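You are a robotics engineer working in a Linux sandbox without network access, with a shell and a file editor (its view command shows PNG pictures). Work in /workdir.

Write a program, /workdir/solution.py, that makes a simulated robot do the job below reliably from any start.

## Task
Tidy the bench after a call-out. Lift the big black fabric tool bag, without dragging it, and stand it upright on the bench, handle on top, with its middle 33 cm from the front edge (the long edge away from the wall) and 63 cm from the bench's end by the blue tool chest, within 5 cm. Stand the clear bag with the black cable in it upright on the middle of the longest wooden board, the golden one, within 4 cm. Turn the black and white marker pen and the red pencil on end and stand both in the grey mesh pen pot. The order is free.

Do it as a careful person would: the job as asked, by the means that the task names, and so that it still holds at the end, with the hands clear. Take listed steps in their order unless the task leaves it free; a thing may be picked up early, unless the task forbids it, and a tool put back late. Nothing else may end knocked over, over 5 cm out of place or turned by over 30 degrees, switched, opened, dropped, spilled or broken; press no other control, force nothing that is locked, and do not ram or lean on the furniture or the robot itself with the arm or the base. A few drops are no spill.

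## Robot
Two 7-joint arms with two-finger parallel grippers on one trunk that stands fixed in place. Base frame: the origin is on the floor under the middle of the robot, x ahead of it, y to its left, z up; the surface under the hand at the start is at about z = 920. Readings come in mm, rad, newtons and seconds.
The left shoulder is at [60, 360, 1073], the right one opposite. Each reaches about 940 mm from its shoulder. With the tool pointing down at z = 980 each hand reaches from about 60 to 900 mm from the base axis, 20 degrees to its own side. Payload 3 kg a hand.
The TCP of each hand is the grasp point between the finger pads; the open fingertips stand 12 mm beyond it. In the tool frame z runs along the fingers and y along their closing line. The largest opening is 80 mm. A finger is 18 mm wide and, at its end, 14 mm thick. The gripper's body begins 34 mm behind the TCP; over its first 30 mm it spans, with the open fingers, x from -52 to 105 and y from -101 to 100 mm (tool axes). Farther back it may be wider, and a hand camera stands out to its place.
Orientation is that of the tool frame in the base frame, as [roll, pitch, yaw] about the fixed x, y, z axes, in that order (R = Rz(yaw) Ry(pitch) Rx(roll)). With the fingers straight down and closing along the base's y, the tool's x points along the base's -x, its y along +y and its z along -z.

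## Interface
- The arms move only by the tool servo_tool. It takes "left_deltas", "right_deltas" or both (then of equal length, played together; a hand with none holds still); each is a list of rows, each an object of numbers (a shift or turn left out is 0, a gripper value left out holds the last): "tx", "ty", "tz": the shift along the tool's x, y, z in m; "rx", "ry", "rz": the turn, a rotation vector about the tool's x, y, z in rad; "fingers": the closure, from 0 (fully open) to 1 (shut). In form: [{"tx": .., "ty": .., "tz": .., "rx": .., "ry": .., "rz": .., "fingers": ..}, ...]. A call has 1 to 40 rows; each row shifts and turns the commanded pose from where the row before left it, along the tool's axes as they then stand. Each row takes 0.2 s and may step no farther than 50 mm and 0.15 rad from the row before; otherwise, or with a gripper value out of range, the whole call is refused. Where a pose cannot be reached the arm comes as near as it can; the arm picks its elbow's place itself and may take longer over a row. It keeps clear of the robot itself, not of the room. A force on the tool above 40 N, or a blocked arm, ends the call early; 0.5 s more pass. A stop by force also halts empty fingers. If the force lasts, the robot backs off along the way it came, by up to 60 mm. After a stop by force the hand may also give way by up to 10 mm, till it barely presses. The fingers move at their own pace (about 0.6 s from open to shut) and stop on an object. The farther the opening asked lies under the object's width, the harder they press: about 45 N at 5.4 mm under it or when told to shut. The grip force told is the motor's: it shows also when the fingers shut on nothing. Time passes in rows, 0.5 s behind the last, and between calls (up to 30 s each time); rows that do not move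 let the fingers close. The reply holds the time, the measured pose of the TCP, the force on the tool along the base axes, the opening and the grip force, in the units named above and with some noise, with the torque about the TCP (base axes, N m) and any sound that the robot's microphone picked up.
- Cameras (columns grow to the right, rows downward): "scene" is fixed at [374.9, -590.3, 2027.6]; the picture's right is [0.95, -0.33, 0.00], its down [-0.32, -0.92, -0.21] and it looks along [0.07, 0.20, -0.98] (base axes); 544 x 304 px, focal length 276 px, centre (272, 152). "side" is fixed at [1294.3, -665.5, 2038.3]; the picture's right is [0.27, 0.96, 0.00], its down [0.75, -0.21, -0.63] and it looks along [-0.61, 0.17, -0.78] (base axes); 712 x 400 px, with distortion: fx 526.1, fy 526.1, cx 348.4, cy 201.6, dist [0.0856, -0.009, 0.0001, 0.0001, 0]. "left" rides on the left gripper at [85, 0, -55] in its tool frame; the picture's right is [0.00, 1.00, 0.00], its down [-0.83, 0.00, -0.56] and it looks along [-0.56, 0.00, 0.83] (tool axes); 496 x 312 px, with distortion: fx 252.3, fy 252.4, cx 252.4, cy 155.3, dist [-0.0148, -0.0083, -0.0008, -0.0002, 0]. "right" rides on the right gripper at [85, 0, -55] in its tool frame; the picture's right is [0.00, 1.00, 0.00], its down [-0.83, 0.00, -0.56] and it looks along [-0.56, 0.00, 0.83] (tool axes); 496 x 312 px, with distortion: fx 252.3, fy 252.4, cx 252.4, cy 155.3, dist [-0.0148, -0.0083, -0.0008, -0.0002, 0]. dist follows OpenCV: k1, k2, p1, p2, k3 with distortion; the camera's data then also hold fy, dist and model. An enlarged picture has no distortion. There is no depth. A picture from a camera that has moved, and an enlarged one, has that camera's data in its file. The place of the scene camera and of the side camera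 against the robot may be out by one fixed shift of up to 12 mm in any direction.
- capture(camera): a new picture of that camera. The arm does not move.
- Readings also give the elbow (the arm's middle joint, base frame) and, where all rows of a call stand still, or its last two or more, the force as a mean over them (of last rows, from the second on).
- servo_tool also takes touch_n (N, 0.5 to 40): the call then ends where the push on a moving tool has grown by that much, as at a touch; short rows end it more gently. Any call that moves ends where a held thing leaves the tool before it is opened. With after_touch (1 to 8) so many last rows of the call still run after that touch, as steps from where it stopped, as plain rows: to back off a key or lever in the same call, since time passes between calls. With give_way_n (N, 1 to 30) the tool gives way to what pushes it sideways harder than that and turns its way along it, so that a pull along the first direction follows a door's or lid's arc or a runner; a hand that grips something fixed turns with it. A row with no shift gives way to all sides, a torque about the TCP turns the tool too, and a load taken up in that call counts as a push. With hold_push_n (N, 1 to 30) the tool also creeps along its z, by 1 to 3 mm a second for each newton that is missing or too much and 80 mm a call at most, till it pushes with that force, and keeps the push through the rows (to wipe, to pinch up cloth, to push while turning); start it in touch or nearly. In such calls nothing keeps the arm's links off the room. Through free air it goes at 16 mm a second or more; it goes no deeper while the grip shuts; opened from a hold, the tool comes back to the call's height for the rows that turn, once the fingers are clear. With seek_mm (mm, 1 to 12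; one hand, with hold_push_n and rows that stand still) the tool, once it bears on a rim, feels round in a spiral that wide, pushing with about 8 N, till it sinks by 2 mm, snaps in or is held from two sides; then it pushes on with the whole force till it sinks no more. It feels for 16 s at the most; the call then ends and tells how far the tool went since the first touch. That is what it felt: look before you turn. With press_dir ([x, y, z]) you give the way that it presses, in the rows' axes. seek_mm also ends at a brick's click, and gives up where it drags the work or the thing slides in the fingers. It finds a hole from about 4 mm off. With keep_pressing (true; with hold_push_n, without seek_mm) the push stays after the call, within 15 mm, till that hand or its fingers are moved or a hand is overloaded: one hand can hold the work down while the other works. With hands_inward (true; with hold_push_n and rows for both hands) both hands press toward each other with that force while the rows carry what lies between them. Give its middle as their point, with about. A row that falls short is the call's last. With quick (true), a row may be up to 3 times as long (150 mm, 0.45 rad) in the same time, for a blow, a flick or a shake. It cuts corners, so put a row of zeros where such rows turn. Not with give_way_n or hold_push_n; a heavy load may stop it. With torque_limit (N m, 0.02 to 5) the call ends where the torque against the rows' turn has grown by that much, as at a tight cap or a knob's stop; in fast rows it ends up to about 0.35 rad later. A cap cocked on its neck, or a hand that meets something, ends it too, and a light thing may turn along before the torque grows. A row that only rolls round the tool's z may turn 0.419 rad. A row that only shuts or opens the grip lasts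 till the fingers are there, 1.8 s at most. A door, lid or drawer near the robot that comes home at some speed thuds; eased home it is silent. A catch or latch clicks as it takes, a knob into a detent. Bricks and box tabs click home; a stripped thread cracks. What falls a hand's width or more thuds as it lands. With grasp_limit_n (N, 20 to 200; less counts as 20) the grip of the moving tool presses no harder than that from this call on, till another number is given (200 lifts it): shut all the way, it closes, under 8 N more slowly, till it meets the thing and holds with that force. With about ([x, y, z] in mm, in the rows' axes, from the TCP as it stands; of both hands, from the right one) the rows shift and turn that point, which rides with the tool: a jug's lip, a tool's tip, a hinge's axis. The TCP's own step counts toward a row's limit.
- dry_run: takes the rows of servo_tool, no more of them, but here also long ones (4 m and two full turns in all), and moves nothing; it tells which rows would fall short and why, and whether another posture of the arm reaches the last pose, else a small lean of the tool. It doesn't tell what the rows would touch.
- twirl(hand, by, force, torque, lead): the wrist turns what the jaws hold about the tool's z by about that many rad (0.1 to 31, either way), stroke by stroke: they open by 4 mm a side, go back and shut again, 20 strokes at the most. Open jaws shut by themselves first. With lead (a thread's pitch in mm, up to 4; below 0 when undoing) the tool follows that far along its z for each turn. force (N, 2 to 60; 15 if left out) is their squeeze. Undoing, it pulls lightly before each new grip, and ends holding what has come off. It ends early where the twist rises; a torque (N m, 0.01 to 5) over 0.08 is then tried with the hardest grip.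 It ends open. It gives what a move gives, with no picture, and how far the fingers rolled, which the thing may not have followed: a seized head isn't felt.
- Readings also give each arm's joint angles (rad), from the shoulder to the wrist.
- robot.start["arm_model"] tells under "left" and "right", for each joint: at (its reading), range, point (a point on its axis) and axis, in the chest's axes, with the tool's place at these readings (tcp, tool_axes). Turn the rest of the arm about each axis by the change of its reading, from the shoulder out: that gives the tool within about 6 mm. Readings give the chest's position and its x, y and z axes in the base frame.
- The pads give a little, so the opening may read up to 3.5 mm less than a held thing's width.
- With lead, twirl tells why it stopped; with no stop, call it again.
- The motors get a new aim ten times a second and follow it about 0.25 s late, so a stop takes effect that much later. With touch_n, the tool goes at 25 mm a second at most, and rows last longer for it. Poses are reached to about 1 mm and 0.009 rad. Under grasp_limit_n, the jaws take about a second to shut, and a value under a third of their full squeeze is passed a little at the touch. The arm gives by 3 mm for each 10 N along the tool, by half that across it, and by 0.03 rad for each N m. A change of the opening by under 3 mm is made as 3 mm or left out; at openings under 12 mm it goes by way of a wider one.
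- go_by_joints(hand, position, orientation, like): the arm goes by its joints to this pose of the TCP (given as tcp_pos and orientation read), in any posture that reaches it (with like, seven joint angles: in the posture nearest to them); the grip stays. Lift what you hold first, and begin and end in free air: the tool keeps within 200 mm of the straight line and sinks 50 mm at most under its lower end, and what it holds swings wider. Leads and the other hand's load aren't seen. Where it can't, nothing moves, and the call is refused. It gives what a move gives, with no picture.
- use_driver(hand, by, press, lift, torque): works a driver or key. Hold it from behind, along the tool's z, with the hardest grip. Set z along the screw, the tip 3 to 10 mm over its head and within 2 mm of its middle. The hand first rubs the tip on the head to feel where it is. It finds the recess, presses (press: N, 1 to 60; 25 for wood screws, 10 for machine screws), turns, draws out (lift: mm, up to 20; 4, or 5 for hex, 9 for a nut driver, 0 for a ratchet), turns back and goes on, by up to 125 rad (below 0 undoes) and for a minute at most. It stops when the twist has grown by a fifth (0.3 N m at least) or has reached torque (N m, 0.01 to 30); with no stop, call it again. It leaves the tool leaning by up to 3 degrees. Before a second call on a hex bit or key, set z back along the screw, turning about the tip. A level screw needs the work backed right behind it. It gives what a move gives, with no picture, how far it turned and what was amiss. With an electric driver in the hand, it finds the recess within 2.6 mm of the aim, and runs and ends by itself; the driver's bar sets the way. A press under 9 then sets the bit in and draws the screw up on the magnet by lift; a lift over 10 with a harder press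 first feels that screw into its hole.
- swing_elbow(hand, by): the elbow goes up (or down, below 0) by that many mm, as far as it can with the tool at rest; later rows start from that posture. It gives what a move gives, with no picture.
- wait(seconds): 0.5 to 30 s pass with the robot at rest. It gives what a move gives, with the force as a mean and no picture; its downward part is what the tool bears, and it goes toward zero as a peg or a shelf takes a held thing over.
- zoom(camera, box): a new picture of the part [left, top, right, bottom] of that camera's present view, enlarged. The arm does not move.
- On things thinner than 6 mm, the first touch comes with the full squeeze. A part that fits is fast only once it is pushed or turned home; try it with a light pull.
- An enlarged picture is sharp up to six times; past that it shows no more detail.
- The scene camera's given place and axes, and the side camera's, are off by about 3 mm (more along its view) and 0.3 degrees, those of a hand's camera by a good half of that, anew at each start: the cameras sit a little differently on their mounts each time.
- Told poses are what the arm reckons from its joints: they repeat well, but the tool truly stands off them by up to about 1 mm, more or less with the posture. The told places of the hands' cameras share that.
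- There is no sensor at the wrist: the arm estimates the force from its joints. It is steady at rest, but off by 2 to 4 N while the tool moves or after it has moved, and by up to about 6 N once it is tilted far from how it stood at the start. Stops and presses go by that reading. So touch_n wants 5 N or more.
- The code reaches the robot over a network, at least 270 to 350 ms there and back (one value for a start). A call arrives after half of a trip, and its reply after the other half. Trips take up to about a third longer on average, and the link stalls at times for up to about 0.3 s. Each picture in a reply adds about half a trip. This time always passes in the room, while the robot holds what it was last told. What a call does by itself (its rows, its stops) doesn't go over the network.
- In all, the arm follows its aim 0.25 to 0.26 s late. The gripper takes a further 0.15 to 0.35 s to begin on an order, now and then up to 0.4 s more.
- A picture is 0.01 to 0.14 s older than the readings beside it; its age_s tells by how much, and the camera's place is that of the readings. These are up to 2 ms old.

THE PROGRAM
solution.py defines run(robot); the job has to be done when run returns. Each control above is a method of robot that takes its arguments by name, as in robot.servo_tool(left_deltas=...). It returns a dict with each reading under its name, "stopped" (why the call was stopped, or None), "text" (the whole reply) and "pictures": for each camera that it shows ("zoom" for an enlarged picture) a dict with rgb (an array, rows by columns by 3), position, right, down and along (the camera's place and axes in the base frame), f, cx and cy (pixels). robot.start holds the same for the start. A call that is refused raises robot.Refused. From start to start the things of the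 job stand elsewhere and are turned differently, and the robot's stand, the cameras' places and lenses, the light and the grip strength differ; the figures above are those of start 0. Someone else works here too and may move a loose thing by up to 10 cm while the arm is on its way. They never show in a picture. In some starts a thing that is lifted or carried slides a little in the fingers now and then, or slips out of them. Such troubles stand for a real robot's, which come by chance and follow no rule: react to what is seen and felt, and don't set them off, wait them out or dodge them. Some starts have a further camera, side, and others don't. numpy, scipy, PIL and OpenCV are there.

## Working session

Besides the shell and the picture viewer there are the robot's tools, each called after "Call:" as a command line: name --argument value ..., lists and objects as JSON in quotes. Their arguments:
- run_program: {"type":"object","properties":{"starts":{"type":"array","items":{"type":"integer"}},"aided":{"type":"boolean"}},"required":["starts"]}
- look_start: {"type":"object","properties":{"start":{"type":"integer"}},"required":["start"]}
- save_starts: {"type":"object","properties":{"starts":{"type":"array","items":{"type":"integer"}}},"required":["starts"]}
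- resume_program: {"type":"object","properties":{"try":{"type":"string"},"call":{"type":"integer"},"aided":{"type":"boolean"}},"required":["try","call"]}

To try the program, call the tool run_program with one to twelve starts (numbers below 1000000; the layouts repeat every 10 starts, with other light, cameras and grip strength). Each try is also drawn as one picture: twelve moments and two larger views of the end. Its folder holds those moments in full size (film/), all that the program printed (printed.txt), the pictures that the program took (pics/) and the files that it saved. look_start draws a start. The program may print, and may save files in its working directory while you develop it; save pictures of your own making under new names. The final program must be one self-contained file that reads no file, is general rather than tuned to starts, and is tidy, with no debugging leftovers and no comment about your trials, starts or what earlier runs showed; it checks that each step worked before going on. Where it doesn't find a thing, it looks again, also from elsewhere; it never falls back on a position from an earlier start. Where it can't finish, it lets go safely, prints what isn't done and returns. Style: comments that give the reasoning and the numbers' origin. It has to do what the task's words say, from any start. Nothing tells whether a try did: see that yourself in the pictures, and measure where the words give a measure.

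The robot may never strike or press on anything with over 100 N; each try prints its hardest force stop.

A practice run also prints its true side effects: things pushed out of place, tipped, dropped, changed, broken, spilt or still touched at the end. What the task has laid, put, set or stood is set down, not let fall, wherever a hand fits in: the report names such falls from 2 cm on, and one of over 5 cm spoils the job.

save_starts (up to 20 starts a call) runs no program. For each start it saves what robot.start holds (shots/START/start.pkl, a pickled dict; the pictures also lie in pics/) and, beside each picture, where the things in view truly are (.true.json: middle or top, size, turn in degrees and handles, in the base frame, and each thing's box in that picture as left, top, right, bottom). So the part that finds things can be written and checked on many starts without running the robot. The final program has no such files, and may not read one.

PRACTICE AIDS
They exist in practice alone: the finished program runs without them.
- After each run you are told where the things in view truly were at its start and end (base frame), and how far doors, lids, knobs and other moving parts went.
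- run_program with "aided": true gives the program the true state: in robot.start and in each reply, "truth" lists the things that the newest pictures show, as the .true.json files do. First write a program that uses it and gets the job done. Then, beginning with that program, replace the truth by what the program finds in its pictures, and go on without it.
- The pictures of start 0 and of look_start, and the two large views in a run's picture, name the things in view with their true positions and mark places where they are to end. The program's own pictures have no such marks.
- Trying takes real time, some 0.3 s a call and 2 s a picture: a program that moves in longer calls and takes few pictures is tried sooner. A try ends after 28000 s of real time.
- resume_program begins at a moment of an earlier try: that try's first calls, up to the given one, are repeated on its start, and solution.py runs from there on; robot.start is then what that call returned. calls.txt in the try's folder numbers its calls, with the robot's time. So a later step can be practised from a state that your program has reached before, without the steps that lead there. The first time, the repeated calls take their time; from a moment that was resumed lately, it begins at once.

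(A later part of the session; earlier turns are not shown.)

```bash
cd /workdir && cat src/60_plans.py src/65_views.py
```

```text
class Layout:
    """What is known of the bench and the things on it."""

    def __init__(self):
        self.bench = None
        self.places = {}        # bag, pouch, board, pot, and the pens that lie on the bench
        self.potted = {}        # the pens that stand in the pot: (foot, top)

    def put(self, name, place):
        """Gives a thing a new place; the pot takes the pens in it along."""
        if name == "pot" and name in self.places:
            shift = place.foot - self.places[name].foot
            self.potted = {pen: (low + shift, top + shift) for pen, (low, top) in self.potted.items()}
        self.places[name] = place

    def supposing(self, **places):
        """A copy with these things in other places."""
        layout = copy(self)
        layout.places = dict(self.places, **places)
        return layout

    def ground(self, name, point):
        """The point on the bench, or on the board, that the named thing would stand on there."""
        on_board = name != "board" and "board" in self.places and self.blocks_of(
            "board", self.places["board"])[0].distance(level(point) + BENCH_Z * UP) < 0
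        return level(point) + (BENCH_Z + BOARD_HEIGHT * on_board) * UP

    def blocks(self, without=(), floor=-20.0):
        """The room that is taken. The bench counts as floor mm high: more to keep over unknown clutter."""
        blocks = [Block(np.zeros(3), 0.0, (5000, 5000), BENCH_Z + floor)]
        if self.bench:
            # Bottles and tins stand along the wall, the tallest 280 mm high.
            blocks.append(Block(self.bench.point(1750, 0), bearing(self.bench.inward), (1000, 3000), BENCH_Z + 290))
        for name, place in self.places.items():
            if name not in without:
                blocks += self.blocks_of(name, place)
        return blocks

    def blocks_of(self, name, place):
        foot, yaw, z = place.foot, place.yaw, place.foot[2]
        if name == "bag":
            # It narrows towards the top.
            return [Block(foot, yaw, BAG_HALF, z + 130), Block(foot, yaw, (125, 105), z + BAG_BODY_HEIGHT),
                    Block(foot, yaw, (90, 65), z + BAG_HEIGHT)]
        if name == "pouch":
            return [Block(foot, yaw, POUCH_HALF, z + POUCH_HEIGHT)]
        if name == "board":
            return [Block(foot, yaw, BOARD_HALF, z + BOARD_HEIGHT)]
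        if name == "pot":
            blocks = [Block(foot, 0.0, (0, 0), z + POT_HEIGHT, POT_RADIUS)]
            for low, top in self.potted.values():
                blocks += [Block(point, 0.0, (0, 0), point[2] + 3, 10) for point in np.linspace(low, top, 8)[5:]]
            return blocks
        length, radius = PENS[name]
        return [Block(foot, yaw, (length / 2, radius), z + 2 * radius)]


def box_points(half, heights):
    """Points at most 30 mm apart all over a footprint, at each of these heights."""
    xs, ys = (np.linspace(-size, size, int(size / 15) + 2) for size in half)
    return np.array(list(product(xs, ys, heights)))


def swept_room(frames, points, blocks):
    """The least room that points of a carried thing have while its frame goes through these frames."""
    path = [frames[0]]
    for frame in frames[1:]:
        path += between(path[-1], frame, 20, 0.15)
    return float(clearance(carried(np.array(path), points), 0.0, blocks).min())


def best_merit(plans):
    return max((plan.merit for plan in plans), default=-np.inf)


def best_of_hands(body, options, blocks, opening):
    return sorted((plan for hand in HANDS for plan in body.plans(hand, options(hand), blocks, opening)),
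                  key=lambda plan: -plan.merit)


BAG_CLEARANCE = 24.0        # the lowest edge is carried this high: over the boards, and no higher
BAG_OPENING = 44.0          # room for the handle, with the inner finger clear of the zip
BAG_ADVANCE = 54.0          # as it is set down, it rolls this far towards its handle's side


def bag_path(place, goal, grasp, detour):
    """The key frames of the tool and of the bag, from its place to the goal, given the grasp in the bag's frame.

    Pulled straight up, the bag would swing under its handle and so be dragged. The hand therefore
    rises inward and tips with it, such that the bag's middle goes straight up.
    """
    tipping = [turned(np.eye(4), [1, 0, 0], angle, BAG_MIDDLE) for angle in np.linspace(0, BAG_HANG, 4)]
    tipping = [shifted(tip, -carried(tip, [BAG_PIVOT])[0, 2] * UP) for tip in tipping]
    hanging = shifted(tipping[-1], BAG_CLEARANCE * UP)
    landing = Place(goal.foot - BAG_ADVANCE * goal.frame[:3, 1], goal.yaw)
    midway = upright((place.foot + landing.foot) / 2 + detour, (place.yaw + goal.yaw) / 2)
    bag = ([place.frame @ tip for tip in tipping] + [frame @ hanging for frame in (place.frame, midway, landing.frame)]
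           + [landing.frame @ tipping[-1], goal.frame])
    tool = [frame @ grasp for frame in bag]
    hover = shifted(tool[0], -80 * tool[0][:3, 2])
    away = shifted(tool[-1], -70 * tool[-1][:3, 2])
    return [hover] + tool + [away], bag


def bag_plans(body, layout):
    place, bench = layout.places["bag"], layout.bench
    tall = [block for block in layout.blocks(without=["bag"]) if block.top > BENCH_Z + BAG_CLEARANCE]
    flat = [block for name in ("board", *PENS) if name in layout.places
            for block in layout.blocks_of(name, layout.places[name])]
    outline = np.vstack([box_points(BAG_HALF, [0]), box_points((125, 105), [130])])
    begins_with = min(swept_room([place.frame], outline, tall), 25)
    square = place.yaw + wrap(bearing(bench.inward) - place.yaw, np.pi / 2)
    carries = []
    # At the goal a pale board lies 30 mm behind the bag, and a brush touches its corner. So it is stood
    # square to the bench, 16 mm forward and 16 mm away from the end: half of what the task allows.
    for quarters, swerve in product((0, 1, -1, 2, -2), (0, 70)):
        goal = Place(bench.point(BAG_FROM_FRONT - 16, BAG_FROM_END + 16), square + quarters * np.pi / 2)
        detour = -swerve * bench.inward
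        room = swept_room(bag_path(place, goal, np.eye(4), detour)[1], outline, tall)
        footing = float(clearance(carried(goal.frame, box_points(BAG_HALF, [0])), 0.0, flat))
        # The outline is a box round a crumpled shape, so as a last resort it may overlap other things a little.
        tight = room < min(begins_with - 3, 8) or footing < 0
        if min(room, footing) > -20:
            cost = 0.15 * abs(quarters) + swerve / 700 + max(begins_with - room, 0) / 40 + 0.7 * tight
            carries.append((cost, goal, detour))
    options = []
    # The fingers come down square to the handle's flats; the hand may lean along the bar for more reach.
    for lean, side, (cost, goal, detour) in product((0, 15, -15, 30, -30), (1, -1), carries):
        grasp = turned(pose(HANDLE, -UP, np.array([side, 0.0, 0.0])), [0, 1, 0], np.radians(lean), HANDLE)
        options.append((cost + abs(lean) / 200, bag_path(place, goal, grasp, detour)[0], goal))
    return best_of_hands(body, lambda hand: options, layout.blocks(without=["bag"], floor=150), BAG_OPENING)


POUCH_CLEARANCE = 10.0      # it is tall and narrow: it stays upright after a fall of 14 mm, but not of 24 mm
POUCH_BERTH = 70.0          # what is this near to its middle counts as under it
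CLUTTER_FROM_FRONT = 468.0  # from here inward small things lie about, as low as the boards


def pouch_footing(layout, feet):
    """For points on the pouch's way: the height that it has to clear, and whether it could be stood there."""
    bench = layout.bench
    low = [block for block in layout.blocks(without=["pouch"], floor=0) if block.top <= BENCH_Z + BOARD_HEIGHT]
    low.append(Block(bench.point(CLUTTER_FROM_FRONT + 500, 0), bearing(bench.inward), (500, 3000), BENCH_Z + BOARD_HEIGHT))
    height = np.max([np.where(block.distance(level(feet)) < POUCH_BERTH, block.top, 0) for block in low], 0)
    on_board = layout.blocks_of("board", layout.places["board"])[0].distance(level(feet)) < -30
    return height, on_board | (height == BENCH_Z)


def pouch_legs(layout, frames, grasp):
    """The tool's way through these frames with the pouch as low as can be, in legs that end where it could be stood."""
    way = frames[:1] + [frame for a, b in zip(frames, frames[1:]) for frame in between(a, b, 8, 0.05)]
    feet = (np.array(way) @ np.linalg.inv(grasp))[:, :3, 3]
    legs = [[]]
    for frame, foot, height, firm in zip(way, feet, *pouch_footing(layout, feet)):
        legs[-1].append(shifted(frame, (height + POUCH_CLEARANCE - foot[2]) * UP))
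        if firm and len(legs[-1]) >= 3:
            legs.append([])
    return [np.array(leg) for leg in legs if leg]


def pouch_path(place, goal, grasp, via):
    """The key frames of the tool and of the pouch, from its place to the goal, given the grasp in its frame."""
    share = gap(place.foot, via) / (gap(place.foot, via) + gap(via, goal.foot) + 1e-6)
    midway = upright(via, place.yaw + np.clip(share, 0.3, 0.7) * (goal.yaw - place.yaw))
    pouch = [place.frame] + [shifted(frame, (goal.foot[2] + POUCH_CLEARANCE - frame[2, 3]) * UP)
                             for frame in (place.frame, midway, goal.frame)] + [goal.frame]
    tool = [frame @ grasp for frame in pouch]
    # The last look is taken from above, along the pouch's width.
    out = heading(place.yaw) * np.sign(grasp[0, 0])
    hover = pose(place.foot + (POUCH_HEIGHT + 85) * UP + 45 * out, -UP - 0.2 * out, out)
    near = shifted(tool[0], -35 / abs(grasp[2, 2]) * tool[0][:3, 2])
    away = shifted(tool[-1], -90 * tool[-1][:3, 2])
    return [hover, near] + tool + [away], pouch


def pouch_grasp(lean, side):
    """A grasp across the pouch's thickness; with lean > 0 the hand leans over to its camera's side.

    On a wedge only the pads' lowest points bear, and the pouch can swing about them: so they
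    are put right above its middle.
    """
    pinch = POUCH_PINCH_HEIGHT * UP
    grasp = pose(pinch + PAD_REACH * UP - [side * np.sign(lean) * PAD_HALF_WIDTH, 0, 0], -UP, np.array([side, 0.0, 0.0]))
    return turned(grasp, [0, side, 0], lean, pinch)


def pouch_vias(layout):
    """Costs and turning points of ways to the board, cheapest first: short, and with firm footing for most of it."""
    start, end = layout.places["pouch"].foot, layout.places["board"].foot
    vias = (start + end) / 2 + grid((200, 200), 40).reshape(-1, 3)
    costs = np.zeros(len(vias))
    for point in (start, end):
        firm = pouch_footing(layout, np.linspace(point, vias, 25))[1]
        costs += np.linalg.norm(level(vias - point), axis=1) * (1 + 2 * (1 - firm.mean(0))) / 1500
    return [(costs[at] - costs.min(), vias[at]) for at in np.argsort(costs) if layout.bench.depth(vias[at]) > 70]


def pouch_plans(body, layout):
    place, board = layout.places["pouch"], layout.places["board"]
    tall = [block for block in layout.blocks(without=["pouch"]) if block.top > BENCH_Z + BOARD_HEIGHT]
    outline = box_points(POUCH_HALF, [0, 120])
    needed = min(swept_room([place.frame], outline, tall) - 3, 20)
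    middle, vias, carries = board.foot + BOARD_HEIGHT * UP, pouch_vias(layout), []
    for turn in np.radians(np.arange(-160, 161, 20)):
        clear = ((cost + abs(turn) / 30, turn, via) for cost, via in vias
                 if swept_room(pouch_path(place, Place(middle, place.yaw + turn), pouch_grasp(0.0, 1), via)[1],
                               outline, tall) > needed)
        carries += islice(clear, 1)

    def options(hand):
        found = []
        # For more reach the hand may lean, and stop a little short of the board's middle.
        homeward = unit(level(body.arms[hand].shoulder - board.foot))
        for (cost, turn, via), short, lean, side in product(carries, (0, 15), (0, 15, 25, 35, 42, -15, -25), (1, -1)):
            goal, grasp = Place(middle + short * homeward, place.yaw + turn), pouch_grasp(np.radians(lean), side)
            found.append((cost + short / 100 + (lean / 70) ** 2 + 0.05 * (lean < 0),
                          pouch_path(place, goal, grasp, via)[0], grasp))
        return found

    return best_of_hands(body, options, layout.blocks(without=["pouch"], floor=120), FULL_OPENING)


PEN_OPENING = {"marker": 44.0, "pencil": 34.0}
PEN_WIDTH = {"marker": (13.0, 22.0), "pencil": (3.5, 10.0)}     # what the opening may read on it
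PEN_OVERHANG = {"marker": 21.0, "pencil": 28.0}     # beyond the pads; the fingers then stay above the pot's rim
PEN_LIFT = 150.0                                    # from this high the camera sees as far as a pen may be moved
PEN_LEAN = np.radians(10)                           # a pen is stood leaning away from the hand
# Cost, slant (degrees) and side of the grasps; any more slant would put the hand's body on the bench.
PEN_GRASPS = [(0.0, 35, 1), (0.15, 22, 1), (0.2, 45, 1), (0.3, 20, -1), (0.35, 10, 1), (0.35, 8, -1), (0.45, -5, -1)]


def pen_grasp(name, slant, side, farther):
    """A grasp near the pen's -x end, in the frame of the lying pen, with the pads' corners 1 mm off the bench.

    The hand leans over that end by slant, so that it comes to the pot from above once the pen is on end.
    Its camera is over the pen (side 1) or beyond the end (side -1).
    """
    height = PAD_REACH * np.cos(slant) + PAD_HALF_WIDTH * abs(np.sin(slant)) + 1.0
    return pose(np.array([PEN_OVERHANG[name] + farther - PENS[name][0] / 2, 0.0, height]),
                np.array([np.sin(slant), 0, -np.cos(slant)]), np.array([side, 0.0, 0.0]))


def pen_pick_path(place, end, grasp):
    """The tool's key frames for picking up a lying pen; with end 1 the grasp counts from its other end."""
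    tool = upright(place.foot, place.yaw + end * np.pi) @ grasp
    return [shifted(tool, PEN_LIFT * UP), tool, shifted(tool, PEN_LIFT * UP)]


def pen_stand_path(name, pot, grasp, yaw, spot, side):
    """The tool's key frames for standing the held pen in the pot with its foot at spot, leaning towards yaw."""
    length, radius = PENS[name]
    ahead = heading(yaw)
    pen = pose(pot.foot + POT_FLOOR * UP + spot, -ahead * np.cos(PEN_LEAN) + UP * np.sin(PEN_LEAN), -UP)
    tool = pen @ shifted(grasp, [-length / 2, 0, -radius])
    above = shifted(tool, (POT_HEIGHT + 50) * UP)
    # The pot is looked at from one side, for the held pen hides the middle of the picture.
    back = -np.sign(grasp[0, 0]) * ahead
    look = pose(pot.foot + (POT_HEIGHT + length + 55) * UP + 45 * back + side * np.cross(UP, ahead), -UP, back)
    away = shifted(tool, -60 * tool[:3, 2])
    return [look, above, tool, away, shifted(away, 110 * UP)]


def pen_spot(name, layout, yaw):
    """Where in the pot the pen's foot goes, and the room that the pen has on its way down there."""
    ahead, radius = heading(yaw), PENS[name][1]
    lean = (POT_HEIGHT - POT_FLOOR) * np.tan(PEN_LEAN)
    spots = np.array([(x, y, 0.0) for x, y in product(np.arange(-24, 25, 3.0), repeat=2)])
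    # It comes straight down, so it takes up a strip from its foot to where it will pass the rim.
    strips = spots[:, None] + np.linspace(0, lean, 4)[:, None] * ahead
    room = (POT_RADIUS - 3 - radius - np.linalg.norm(strips, axis=-1)).min(1)
    for other, (low, top) in layout.potted.items():
        shadow = level(np.linspace(low, top, 20) - layout.places["pot"].foot)
        apart = np.linalg.norm(strips[:, :, None] - shadow, axis=-1).min((1, 2))
        room = np.minimum(room, apart - radius - PENS[other][1] + 4)
    return spots[np.argmax(room)], room.max()


def pen_stand_plans(body, layout, name, hand, grasp):
    pot, balls = layout.blocks_of("pot", layout.places["pot"]), hand_balls(PEN_OPENING[name])
    options = []
    for yaw in np.radians(np.arange(0, 360, 15)):
        spot, room = pen_spot(name, layout, yaw)
        for side in (75, -75):
            frames = pen_stand_path(name, layout.places["pot"], grasp, yaw, spot, side)
            if clearance(carried(frames[2], balls[:, :3]), balls[:, 3], pot[:1]) > 2:
                options.append((max(14 - room, 0) / 30, frames, None))
    # The hand is meant to come near the pot's rim, so the pot counts as lower when plans are rated.
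    for block in pot:
        block.top -= 18
    return body.plans(hand, options, layout.blocks(without=[name, "pot"], floor=50) + pot, PEN_OPENING[name])


def pen_plans(body, layout, name):
    """Plans for picking up a pen, each with a grasp that also lets that hand stand it in the pot."""
    lying = layout.places[name]
    options = []
    # The pencil is long enough to be held farther from its end.
    for end, (cost, slant, side), farther in product((0, 1), PEN_GRASPS, (0, 25) if name == "pencil" else (0,)):
        grasp = pen_grasp(name, np.radians(slant), side, farther)
        options.append((cost + farther / 200, pen_pick_path(lying, end, grasp), (end, grasp, None)))
    picks = [plan for hand in HANDS for plan in
             body.plans(hand, options, layout.blocks(without=[name], floor=-22), PEN_OPENING[name])]
    plans, stands = [], {}
    for plan in sorted(picks, key=lambda plan: -plan.merit):
        key = plan.hand, plan.detail[1].tobytes()
        if key not in stands:
            if len(stands) >= 3 and any(plan.merit < better.merit + 0.1 for better in plans):
                continue
            stands[key] = pen_stand_plans(body, layout, name, plan.hand, plan.detail[1])
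        merits = [stand.merit - 0.03 * np.linalg.norm(stand.first - plan.last) for stand in stands[key]]
        if merits:
            plan.merit -= max(0.9 - max(merits), 0)
            plans.append(plan)
    return plans


def pen_shift_goals(body, layout, name):
    """Free places near a lying pen, the roomiest first."""
    lying, (length, radius) = layout.places[name], PENS[name]
    others = [block for block in layout.blocks(without=[name]) if block.top > BENCH_Z]
    outline, lifted = box_points((length / 2, radius), [0]), shifted(lying.frame, PEN_LIFT * UP)
    needed = min(swept_room([lifted], outline, others) - 3, 10)
    goals = []
    for shift, turn in product(grid((180, 180), 60).reshape(-1, 3), np.radians([0, 45, -45, 90, -90])):
        goal = Place(level(lying.foot + shift) + BENCH_Z * UP, lying.yaw + turn)
        points = carried(goal.frame, outline)
        depths = layout.bench.depth(points)
        if (40 < depths.min() and depths.max() < CLUTTER_FROM_FRONT - 40 and clearance(points, 0.0, others) > 30
                and swept_room([lifted, shifted(goal.frame, PEN_LIFT * UP)], outline, others) > needed):
            # What counts is the room at the height of the hand's body.
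            room = float(clearance(points + 110 * UP, 0.0, others + [arm.column for arm in body.arms.values()]))
            goals.append((np.linalg.norm(shift) / 1000 + abs(turn) / 15 - min(room, 180) / 300, goal))
    return [goal for _, goal in sorted(goals, key=lambda pair: pair[0])]


def pen_shift_plans(body, layout, name):
    """Plans for taking a pen anywhere along its length, and laying it where it can then be taken by its end."""
    options, to_middle = [], PENS[name][0] / 2 - PEN_OVERHANG[name]
    for goal in pen_shift_goals(body, layout, name)[:24:3]:
        merit = best_merit(pen_plans(body, layout.supposing(**{name: goal}), name))
        if merit < 0.3:
            continue
        for end, slant, side, farther in product((0, 1), (0, 20, 40), (1, -1), (0, to_middle / 2, to_middle)):
            grasp = pen_grasp(name, np.radians(slant), side, farther)
            path = pen_pick_path(layout.places[name], end, grasp) + pen_pick_path(goal, end, grasp)
            # It counts for 0.7 less than the plan that it makes room for, since the pen is handled twice.
            options.append((0.7 + (1 - merit) + 0.1 * (side < 0), path, (end, grasp, goal)))
    return best_of_hands(body, lambda hand: options, layout.blocks(without=[name], floor=-22), PEN_OPENING[name])
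def camera_pose(target, side, tilt, distance, spin=0.0):
    """The tool's frame when its camera looks at the target from the bearing side, tilt off the vertical.

    With no spin the fingers point as steeply down as they can; spin turns the picture about its middle.
    """
    along = -np.cos(tilt) * UP - np.sin(tilt) * heading(side)
    down = np.sin(tilt) * UP - np.cos(tilt) * heading(side)
    frame = pose(np.zeros(3), np.cos(CAMERA_SLANT) * along - np.sin(CAMERA_SLANT) * down, -along)
    frame = turned(frame, along, spin, np.zeros(3))
    return shifted(frame, target - distance * along - frame[:3, :3] @ CAMERA_IN_TOOL)


def view_plans(body, layout, name, target, sides, tilt, distance):
    """Plans for looking at the named thing from one of these sides; flatter and from farther off if need be."""
    hiding = [block for block in layout.blocks(without=[name]) if block.top > BENCH_Z + 50]
    options = []
    for side, (flatter, farther) in product(sides, ((0, 1), (-0.25, 1), (0.2, 1.3), (0.4, 1.7))):
        sight = np.cos(tilt + flatter) * UP + np.sin(tilt + flatter) * heading(side)
        # What stands in the line of sight, before the thing or behind it, takes away from its outline.
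        line = target + np.linspace((BENCH_Z - target[2]) / sight[2], distance, 20)[:, None] * sight
        cost = max(60 - clearance(line, 0.0, hiding), 0) / 200 + abs(flatter) / 2 + (farther - 1) / 2
        options += [(cost + abs(spin) / 15, [camera_pose(target, side, tilt + flatter, distance * farther, spin)], side)
                    for spin in np.radians([0, 60, -60, 120, -120, 180])]
    plans = best_of_hands(body, lambda hand: options, layout.blocks(floor=BAG_HEIGHT), FULL_OPENING)
    # The arm that is out is preferred, for a change of arms takes time.
    return [replace(plan, merit=plan.merit - 0.1 * (plan.hand in body.parked)) for plan in plans]


def fan_plans(body, hand, outward):
    """Plans for an overview from 530 mm above the bench, turned outward from straight ahead by this angle."""
    yaw = outward if hand == "left" else -outward
    target = level(body.arms[hand].shoulder) + 560 * heading(yaw) + BENCH_Z * UP
    options = [(0.0, [camera_pose(target, yaw + np.pi, np.radians(24), 580)], None)]
    return body.plans(hand, options, [], FULL_OPENING)
```

```bash
cd /workdir && cat src/40_pictures.py src/45_finding.py
```

```text
class View:
    """A picture with its camera, turned into maps of the colours that tell the things from the bench.

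    The maps are logarithms of ratios, so a step in them does not depend on exposure or colour cast.
    What is hidden or outside the picture reads NaN.
    """

    def __init__(self, picture, opening=None):
        self.position = np.array(picture["position"], float)
        self.axes = np.array([picture[name] for name in ("right", "down", "along")], float)
        self.focus = np.array([picture["f"], picture.get("fy", picture["f"])], float)
        self.centre = np.array([picture["cx"], picture["cy"]], float) - 0.5
        self.distortion = (0, 0) if picture.get("dist") is None else picture["dist"]
        self.on_hand = opening is not None
        red, green, blue = cv2.split(cv2.GaussianBlur(np.asarray(picture["rgb"], np.float32), (0, 0), 0.7))
        # Wood is much redder than blue; black, grey and white things and the floor are not.
        wood = np.maximum(red - 0.7 * blue, 0)
        grey = -np.log(wood / max(np.percentile(wood, 92), 40) + 0.25)
        red, green, blue = (np.log(channel + 15) for channel in (red, green, blue))
        # Film and mesh take the yellow out of the wood behind them, even where that is overexposed.
        gold = 2 * green - red - blue
        self.maps = dict(grey=grey, gold=gold, veil=grey - 2 * gold, red=red - green - gold, white=blue, black=-green)
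        self.hidden = np.zeros_like(red)
        if self.on_hand:
            # The fingers reach up to 0.28 focal lengths under the middle; their pads are 105 mm away.
            rows, columns = np.indices(red.shape)
            self.hidden[(rows > self.centre[1] + 0.28 * self.focus[1])
                        & (np.abs(columns - self.centre[0]) > (opening / 2 - 4) / 105 * self.focus[0])] = np.nan

    def project(self, points):
        """The pixels of points (..., 3), and their depths."""
        local = (np.asarray(points, float) - self.position) @ self.axes.T
        depth = np.maximum(local[..., 2], 20.0)
        ray = local[..., :2] / depth[..., None]
        square = np.minimum((ray ** 2).sum(-1, keepdims=True), 2.0)
        ray = ray * (1 + self.distortion[0] * square + self.distortion[1] * square ** 2)
        return (ray * self.focus + self.centre).astype(np.float32), depth

    def read(self, colour, pixels):
        """A map's values at pixels (rows, columns, 2)."""
        pixels = pixels.astype(np.float32)
        return cv2.remap(self.maps[colour], pixels, None, cv2.INTER_LINEAR) + cv2.remap(
            self.hidden, pixels, None, cv2.INTER_LINEAR, borderValue=np.nan)

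    def without(self, point_sets):
        """This view with all that is behind the convex hulls of these sets of points hidden."""
        view = copy(self)
        view.hidden = self.hidden.copy()
        for points in point_sets:
            pixels, depth = self.project(points)
            if np.any(depth > 20):
                cv2.fillConvexPoly(view.hidden, cv2.convexHull(pixels[depth > 20].round().astype(np.int32)), np.nan)
        return view


def outline(pixels, count):
    """Evenly spaced points on the convex hulls of sets of pixels (sets, pixels, 2), and the outward normals."""
    sets = np.arange(len(pixels))[:, None]
    ways = heading(np.linspace(0, 2 * np.pi, 41))[:, :2].astype(np.float32)
    corners = pixels[sets, np.argmax(ways @ np.swapaxes(pixels, 1, 2), 2)]
    sides = np.diff(corners, axis=1)
    lengths = np.linalg.norm(sides, axis=2) + 1e-4
    ends = np.cumsum(lengths, 1)
    runs = ends[:, -1:] * ((np.arange(count, dtype=np.float32) + 0.5) / count)
    side = (runs[:, :, None] > ends[:, None, :-1]).sum(2)
    tangents = sides[sets, side] / lengths[sets, side, None]
    points = corners[sets, side + 1] - tangents * (ends[sets, side] - runs)[..., None]
    return points, tangents[..., ::-1] * np.float32([1, -1])


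@dataclass
class Part:
    """A convex piece of a thing, which stands out from what is round it by a step in a colour map."""
    corners: np.ndarray
    colour: str
    step: float
    depth: float = 12.0     # it may be probed this far in from its outline
    evenness: float = 0.0


def agreement(parts, frames, views, band, count=48):
    """How much of the parts' outlines the views show, -1 to 1, for a thing at each of these frames.

    The colours are compared up to band mm to each side of an outline: a wide band finds a thing
    from afar, a narrow one places it exactly. What no view sees counts neither for nor against.
    """
    total, seen = np.zeros((2, len(frames)))
    for part in parts:
        corners = carried(frames, part.corners)
        for view in views:
            pixels, depths = view.project(corners)
            inside = (np.abs(pixels - view.centre) < view.centre).all(2).any(1) & (depths.min(1) > 20)
            if not inside.any():
                continue
            points, normals = outline(pixels[inside], count)
            scale = (view.focus[0] / depths[inside].mean(1))[:, None, None]     # pixels to the mm
            inward, outward = (normals * np.maximum(reach * scale, 1.5) for reach in (min(band, part.depth), band))
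            steps = sum(view.read(part.colour, points - share * inward) - view.read(part.colour, points + share * outward)
                        for share in (0.35, 1.0)) / 2
            known, shown = np.isfinite(steps), np.nan_to_num(np.tanh(steps / part.step))
            # The edge of some bigger thing fits one side only; so what is not shown all round is taken off.
            uneven = known * (shown - shown.sum(1, keepdims=True) / np.maximum(known.sum(1, keepdims=True), 1))
            one_sided = np.linalg.norm((uneven[..., None] * normals).sum(1), axis=1)
            weight = np.minimum(scale[:, 0, 0], 1.0) / (count * len(parts))
            total[inside] += weight * (shown.sum(1) - part.evenness * one_sided)
            seen[inside] += weight * known.sum(1)
    return total / (seen + 0.2)
def rod(start, end, radius):
    """The corners of a piece of a pen that lies along x."""
    around = np.linspace(0, 2 * np.pi, 8, endpoint=False)
    return np.array([(x, radius * np.cos(a), radius + radius * np.sin(a)) for x in (start, end) for a in around])


def disc(radius, height):
    return radius * heading(np.linspace(0, 2 * np.pi, 24, endpoint=False)) + height * UP


@dataclass
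class Look:
    """What a thing looks like."""
    parts: list
    size: tuple         # half its length and half its width
    period: float       # it looks the same again after this turn; 0 if it is round
    enough: float       # the least agreement in close views that counts as seeing it
    close: tuple        # how it is best looked at: from how many sides, at what tilt (degrees), from how far

    @property
    def corners(self):
        return np.vstack([part.corners for part in self.parts])

    @property
    def slender(self):
        return self.size[0] > 2 * self.size[1]


# The corners of the three crumpled shapes were fitted to their outlines in pictures from all sides.
BAG_CORNERS = np.array([
    (-131, -127, 20), (-142, 126, 51), (139, -117, 51), (139, 128, 54), (-107, -100, 134), (-28, 120, 128),
    (110, 99, 131), (116, -73, 148), (-87, 16, 196), (-64, -50, 191), (27, -60, 194), (-43, 62, 240), (42, 61, 240)])
FILM_CORNERS = np.array([
    (47, 22, -4), (-47, -8, 20), (-37, -22, 25), (-36, 32, 2), (15, -30, 14), (31, -39, 57), (-20, -39, 85),
    (-44, 35, 124), (35, 41, 148), (-36, -32, 155), (24, -36, 166), (48, -5, 160), (-51, 19, 200), (-42, -3, 195),
    (-3, 38, 181), (47, 19, 199)])
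COIL_CORNERS = np.array([
    (-20, 18, 26), (-27, 12, 44), (-24, -20, 40), (17, -19, 47), (23, 19, 30), (-31, -11, 130), (-24, -21, 139),
    (-21, 19, 139), (23, -20, 139), (24, 21, 142), (28, 7, 131), (-19, 0, 163), (-2, 17, 167), (4, -17, 165),
    (17, 9, 163)])
BOARD_CORNERS = np.array(list(product((-BOARD_HALF[0], BOARD_HALF[0]), (-BOARD_HALF[1], BOARD_HALF[1]), (0, BOARD_HEIGHT))))
LOOKS = {
    "bag": Look([Part(BAG_CORNERS, "grey", 0.6, 30)], (110, 100), 2 * np.pi, 0.24, (3, 45, 430)),
    "pouch": Look([Part(COIL_CORNERS, "grey", 0.4), Part(FILM_CORNERS, "veil", 0.4)],
                  (40, 30), 2 * np.pi, 0.31, (3, 38, 330)),
    "pot": Look([Part(np.vstack([disc(40, 2), disc(41.5, 97)]), "veil", 0.25, 12, 0.5)],
                (40, 40), 0.0, 0.35, (2, 25, 350)),
    "board": Look([Part(BOARD_CORNERS, "gold", 0.1, 30)], BOARD_HALF, np.pi, 0.4, (2, 25, 480)),
    "marker": Look([Part(rod(-68, 68, 8.3), "veil", 0.5, 8, 0.7), Part(rod(-60, 20, 8.3), "white", 0.3, 8, 0.7),
                    Part(rod(20, 68, 8.3), "black", 0.6, 8, 0.7)], (68, 8), 2 * np.pi, 0.32, (1, 20, 390)),
    "pencil": Look([Part(rod(-68, 68, 3.8), "red", 0.5, 3.5, 1.0)], (68, 4), np.pi, 0.38, (1, 20, 390)),
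}


def frames_at(rows, height):
    """Upright frames at this height for rows of (x, y, yaw)."""
    frames = np.tile(np.eye(4), (len(rows), 1, 1))
    frames[:, :3, :3] = Rotation.from_rotvec(np.outer(rows[:, 2], UP)).as_matrix()
    frames[:, :3, 3] = np.column_stack([rows[:, :2], np.full(len(rows), height)])
    return frames


def climb(score, start, scales, step, finest):
    """The peak of score(rows, step) near start, on ever finer grids of step times scales; and its height."""
    around = np.array(list(product(*[(0, -scale, scale) if scale else (0,) for scale in scales])))
    best = np.array(start, float)
    while True:
        for _ in range(6):
            scores = score(best + step * around, step)
            best += step * around[np.argmax(scores)]
            if np.argmax(scores) == 0:
                break
        if step <= finest:
            return best, float(scores.max())
        step /= 2


def fitted(parts, views, frames_of, start, scales, step, finest=0.7):
    """The row of numbers near start whose frame fits the views best, and its agreement."""
    def score(rows, step):
        return agreement(parts, frames_of(rows), views, max(1.6 * step, 4.0), 48 if step > 2 else 96)

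    return climb(score, start, scales, step, finest)


def refined(look, place, views, step, finest=0.7):
    """The place near this one that fits the views best."""
    turn = bool(look.period) / max(look.size[0], 40)
    (x, y, yaw), score = fitted(look.parts, views, lambda rows: frames_at(rows, place.foot[2]),
                                [*place.foot[:2], place.yaw], (1, 1, turn), step, finest)
    return Place(np.array([x, y, place.foot[2]]), yaw, score)


def grid(half, grain):
    """Level points, grain apart, out to half[0] along x and half[1] along y."""
    x, y = np.meshgrid(*(np.arange(-int(size / grain), int(size / grain) + 1) * grain for size in half))
    return np.stack([x, y, np.zeros_like(x)], -1)


def standing_out(view, part, spots, window):
    """How far the part's colour at a grid of spots is above its mean over a window of them, -1 to 1."""
    values = view.read(part.colour, view.project(spots)[0])
    known = np.isfinite(values).astype(np.float32)
    mean = cv2.blur(np.nan_to_num(values), (window, window)) / (cv2.blur(known, (window, window)) + 1e-6)
    return np.tanh((values - mean) / (2 * part.step))


def flat_fits(look, views, spots, yaws, grain):
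    """How well a flat thing fits at each yaw and spot: the views are laid together at its height and filtered."""
    offsets = grid([np.hypot(*look.size) + 4 * grain] * 2, grain)
    fits = np.full((len(yaws), *spots.shape[:2]), np.inf, np.float32)
    for part in look.parts:
        middle, half = (part.corners.max(0) + part.corners.min(0)) / 2, np.ptp(part.corners, axis=0) / 2
        layers = np.array([standing_out(view, part, spots + middle[2] * UP, int(6 * half[1] / grain) + 5) for view in views])
        mosaic = (np.nansum(layers, 0) / (np.isfinite(layers).sum(0) + 0.5)).astype(np.float32)
        for fit, yaw in zip(fits, yaws):
            outside = (np.abs(offsets @ upright(np.zeros(3), yaw)[:3, :3] - middle) - half)[..., :2].max(-1)
            patch, border = outside <= 0, (outside > grain) & (outside < 4 * grain)
            np.minimum(fit, cv2.filter2D(mosaic, -1, (patch / patch.sum() - border / border.sum()).astype(np.float32)), fit)
    return fits


def guesses(look, views, area):
    """The ten likeliest places on a grid over the area, which is a block."""
    length, width = look.size
    grain = max(width / 6, 3.0) if look.slender else width / 3
    spots = carried(upright(area.middle, area.yaw), grid(np.add(area.half, length * look.slender), grain))
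    if look.slender:
        yaws = np.arange(0, look.period, max(width / length / 2, 0.08))
        fits = flat_fits(look, views, spots, yaws, grain)
    else:
        yaws = np.radians([0, 60, 120] if look.period else [0])
        frames = [shifted(np.tile(upright(np.zeros(3), area.yaw + yaw), (spots[..., 0].size, 1, 1)), spots.reshape(-1, 3))
                  for yaw in yaws]
        fits = np.array([agreement(look.parts, each, views, 1.3 * grain, 24).reshape(spots.shape[:2]) for each in frames])
    strength, found = np.where(area.distance(spots) <= 0, fits.max(0), 0), []
    while len(found) < 10 and strength.max() > 0.02:
        peak = np.unravel_index(np.argmax(strength), strength.shape)
        found.append(Place(spots[peak], area.yaw + yaws[np.argmax(fits[:, peak[0], peak[1]])]))
        strength[np.linalg.norm(spots - spots[peak], axis=-1) < max(length, 45)] = 0
    return found


def best_turn(look, place, views):
    """The best fit near this place, whichever way the thing may be turned."""
    step = float(np.clip(look.size[1] / 4, 4, 16))
    turns = np.arange(0, look.period or 0.1, np.pi if look.slender else np.pi / 6)
    rough = [refined(look, Place(place.foot, place.yaw + turn), views, step, step / 2) for turn in turns]
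    return by_score(refined(look, each, views, step / 2) for each in by_score(rough)[:4])[0]


def by_score(places):
    return sorted(places, key=lambda place: -place.score)


def search(look, views, area):
    """The three best fits in the area, best first."""
    # The fixed cameras may be 15 mm out: good for guessing, but not for placing.
    close = [view for view in views if view.on_hand]
    step, distinct = float(np.clip(look.size[1] / 3, 6, 24)), []
    for place in by_score(refined(look, guess, close, step, step / 2) for guess in guesses(look, views, area)):
        if area.distance(place.foot) < 20 and all(gap(place.foot, better.foot) > 25 for better in distinct):
            distinct.append(place)
    return by_score(best_turn(look, place, close) for place in distinct[:3])


def pen_in_pot(name, pot, views):
    """The foot and the top of the pen as it stands in the pot, if it does; and the agreement."""
    length, radius = PENS[name]
    room = POT_RADIUS - radius
    parts = [part for part in LOOKS[name].parts if part.colour != "veil"]      # the mesh is as grey as a pen

    def ends(rows):
        """Rows give where the pen's axis meets the pot's floor and where it passes the rim."""
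        low, high = (np.column_stack([offset * room / np.maximum(np.linalg.norm(offset, axis=1, keepdims=True), room),
                                      np.full(len(rows), height)]) + pot.foot
                     for offset, height in ((rows[:, :2], POT_FLOOR), (rows[:, 2:], POT_HEIGHT)))
        return low, low + length * unit(high - low)

    def fit(way_up):
        def frames_of(rows):
            low, top = ends(rows)
            x = way_up * unit(top - low)
            y = unit(np.cross(x, [1, 0, 0]))
            frames = np.tile(np.eye(4), (len(rows), 1, 1))
            frames[:, :3] = np.stack([x, y, np.cross(x, y), (low + top) / 2 - radius * np.cross(x, y)], -1)
            return frames

        spots = [spot[:2] for spot in grid((room, room), room / 4).reshape(-1, 3) if np.linalg.norm(spot) < 1.1 * room]
        rows = np.array([np.concatenate(pair) for pair in product(spots[::2], spots)])
        likely = rows[np.argsort(-agreement(parts, frames_of(rows), views, 8.0, 32))[:4]]
        return [fitted(parts, views, frames_of, row, (1, 1, 1, 1), 4, 1) for row in likely]

    row, score = max(fit(1) + fit(-1), key=lambda found: found[1])
    return tuple(end[0] for end in ends(row[None])), score


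def edge_agreement(views, starts, runs, outward, band):
    """How much of an edge of the bench the views show, for lines from starts (number, 3) along runs.

    Only a camera above the bench sees the top's own edge; from outside, the frame below it shows.
    """
    points = starts[:, None] + np.linspace(0, 1, 50)[:, None] * runs[:, None]
    total, seen = np.zeros((2, len(points)))
    for view in views:
        steps = sum(side * view.read("grey", view.project(points + side * share * band * outward[:, None])[0])
                    for side, share in product((1, -1), (0.35, 1.0))) / 2
        weight = (((view.position - starts) * outward).sum(1) < 20) * view.focus[0] / view.project(points)[1].T
        total += np.nansum(weight * np.tanh(steps / 0.5).T, 0)
        seen += (weight * np.isfinite(steps).T).sum(0)
    return total / (seen + 5)


def front_edge(views, bag):
    """The bench as far as its front edge tells, with the corner put abreast of the bag; and the agreement.

    The front edge is the straight step from wood to floor that runs between the bag and the robot.
    """
    def benches(rows):
        inward = heading(rows[:, 0])
        return bag - rows[:, 1:] * inward, inward, np.cross(inward, UP)

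    def score(rows, step):
        abreast, inward, along = benches(rows)
        between_them = (abreast * inward).sum(1) > 50
        return between_them * edge_agreement(views, abreast - 400 * along, 800 * along, -inward, 2 * step + 2)

    rows = np.array(list(product(bearing(bag) + np.radians(np.arange(-90, 90, 2)), np.arange(80.0, 600, 10))))
    best, height = climb(score, rows[np.argmax(score(rows, 7))], (1 / 400, 1), 6, 1)
    return Bench(*(each[0] for each in benches(best[None]))), height


def bench_end(views, bench):
    """The bench with its corner at the free end, on the left, where the tool chest stands; and the agreement."""
    def score(rows, step):
        corners, inward = np.column_stack([rows[:, :2], np.full(len(rows), BENCH_Z)]), heading(rows[:, 2])
        along = np.cross(inward, UP)
        # Clutter hides the end's back part, so only its front third is used.
        return (edge_agreement(views, corners + 10 * inward, 320 * inward, -along, 2 * step + 3)
                + edge_agreement(views, corners + 10 * along, 1200 * along, -inward, 2 * step + 3))

    corners = bench.corner - np.arange(-100, 1500, 8)[:, None] * bench.along
    inward, along = (np.tile(way, (len(corners), 1)) for way in (bench.inward, bench.along))
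    ends = edge_agreement(views, corners + 10 * inward, 320 * inward, -along, 14)
    (x, y, yaw), _ = climb(score, [*corners[np.argmax(ends), :2], bearing(bench.inward)], (1, 1, 1 / 700), 4, 0.5)
    return Bench(np.array([x, y, BENCH_Z]), heading(yaw), heading(yaw - np.pi / 2)), float(ends.max())
```

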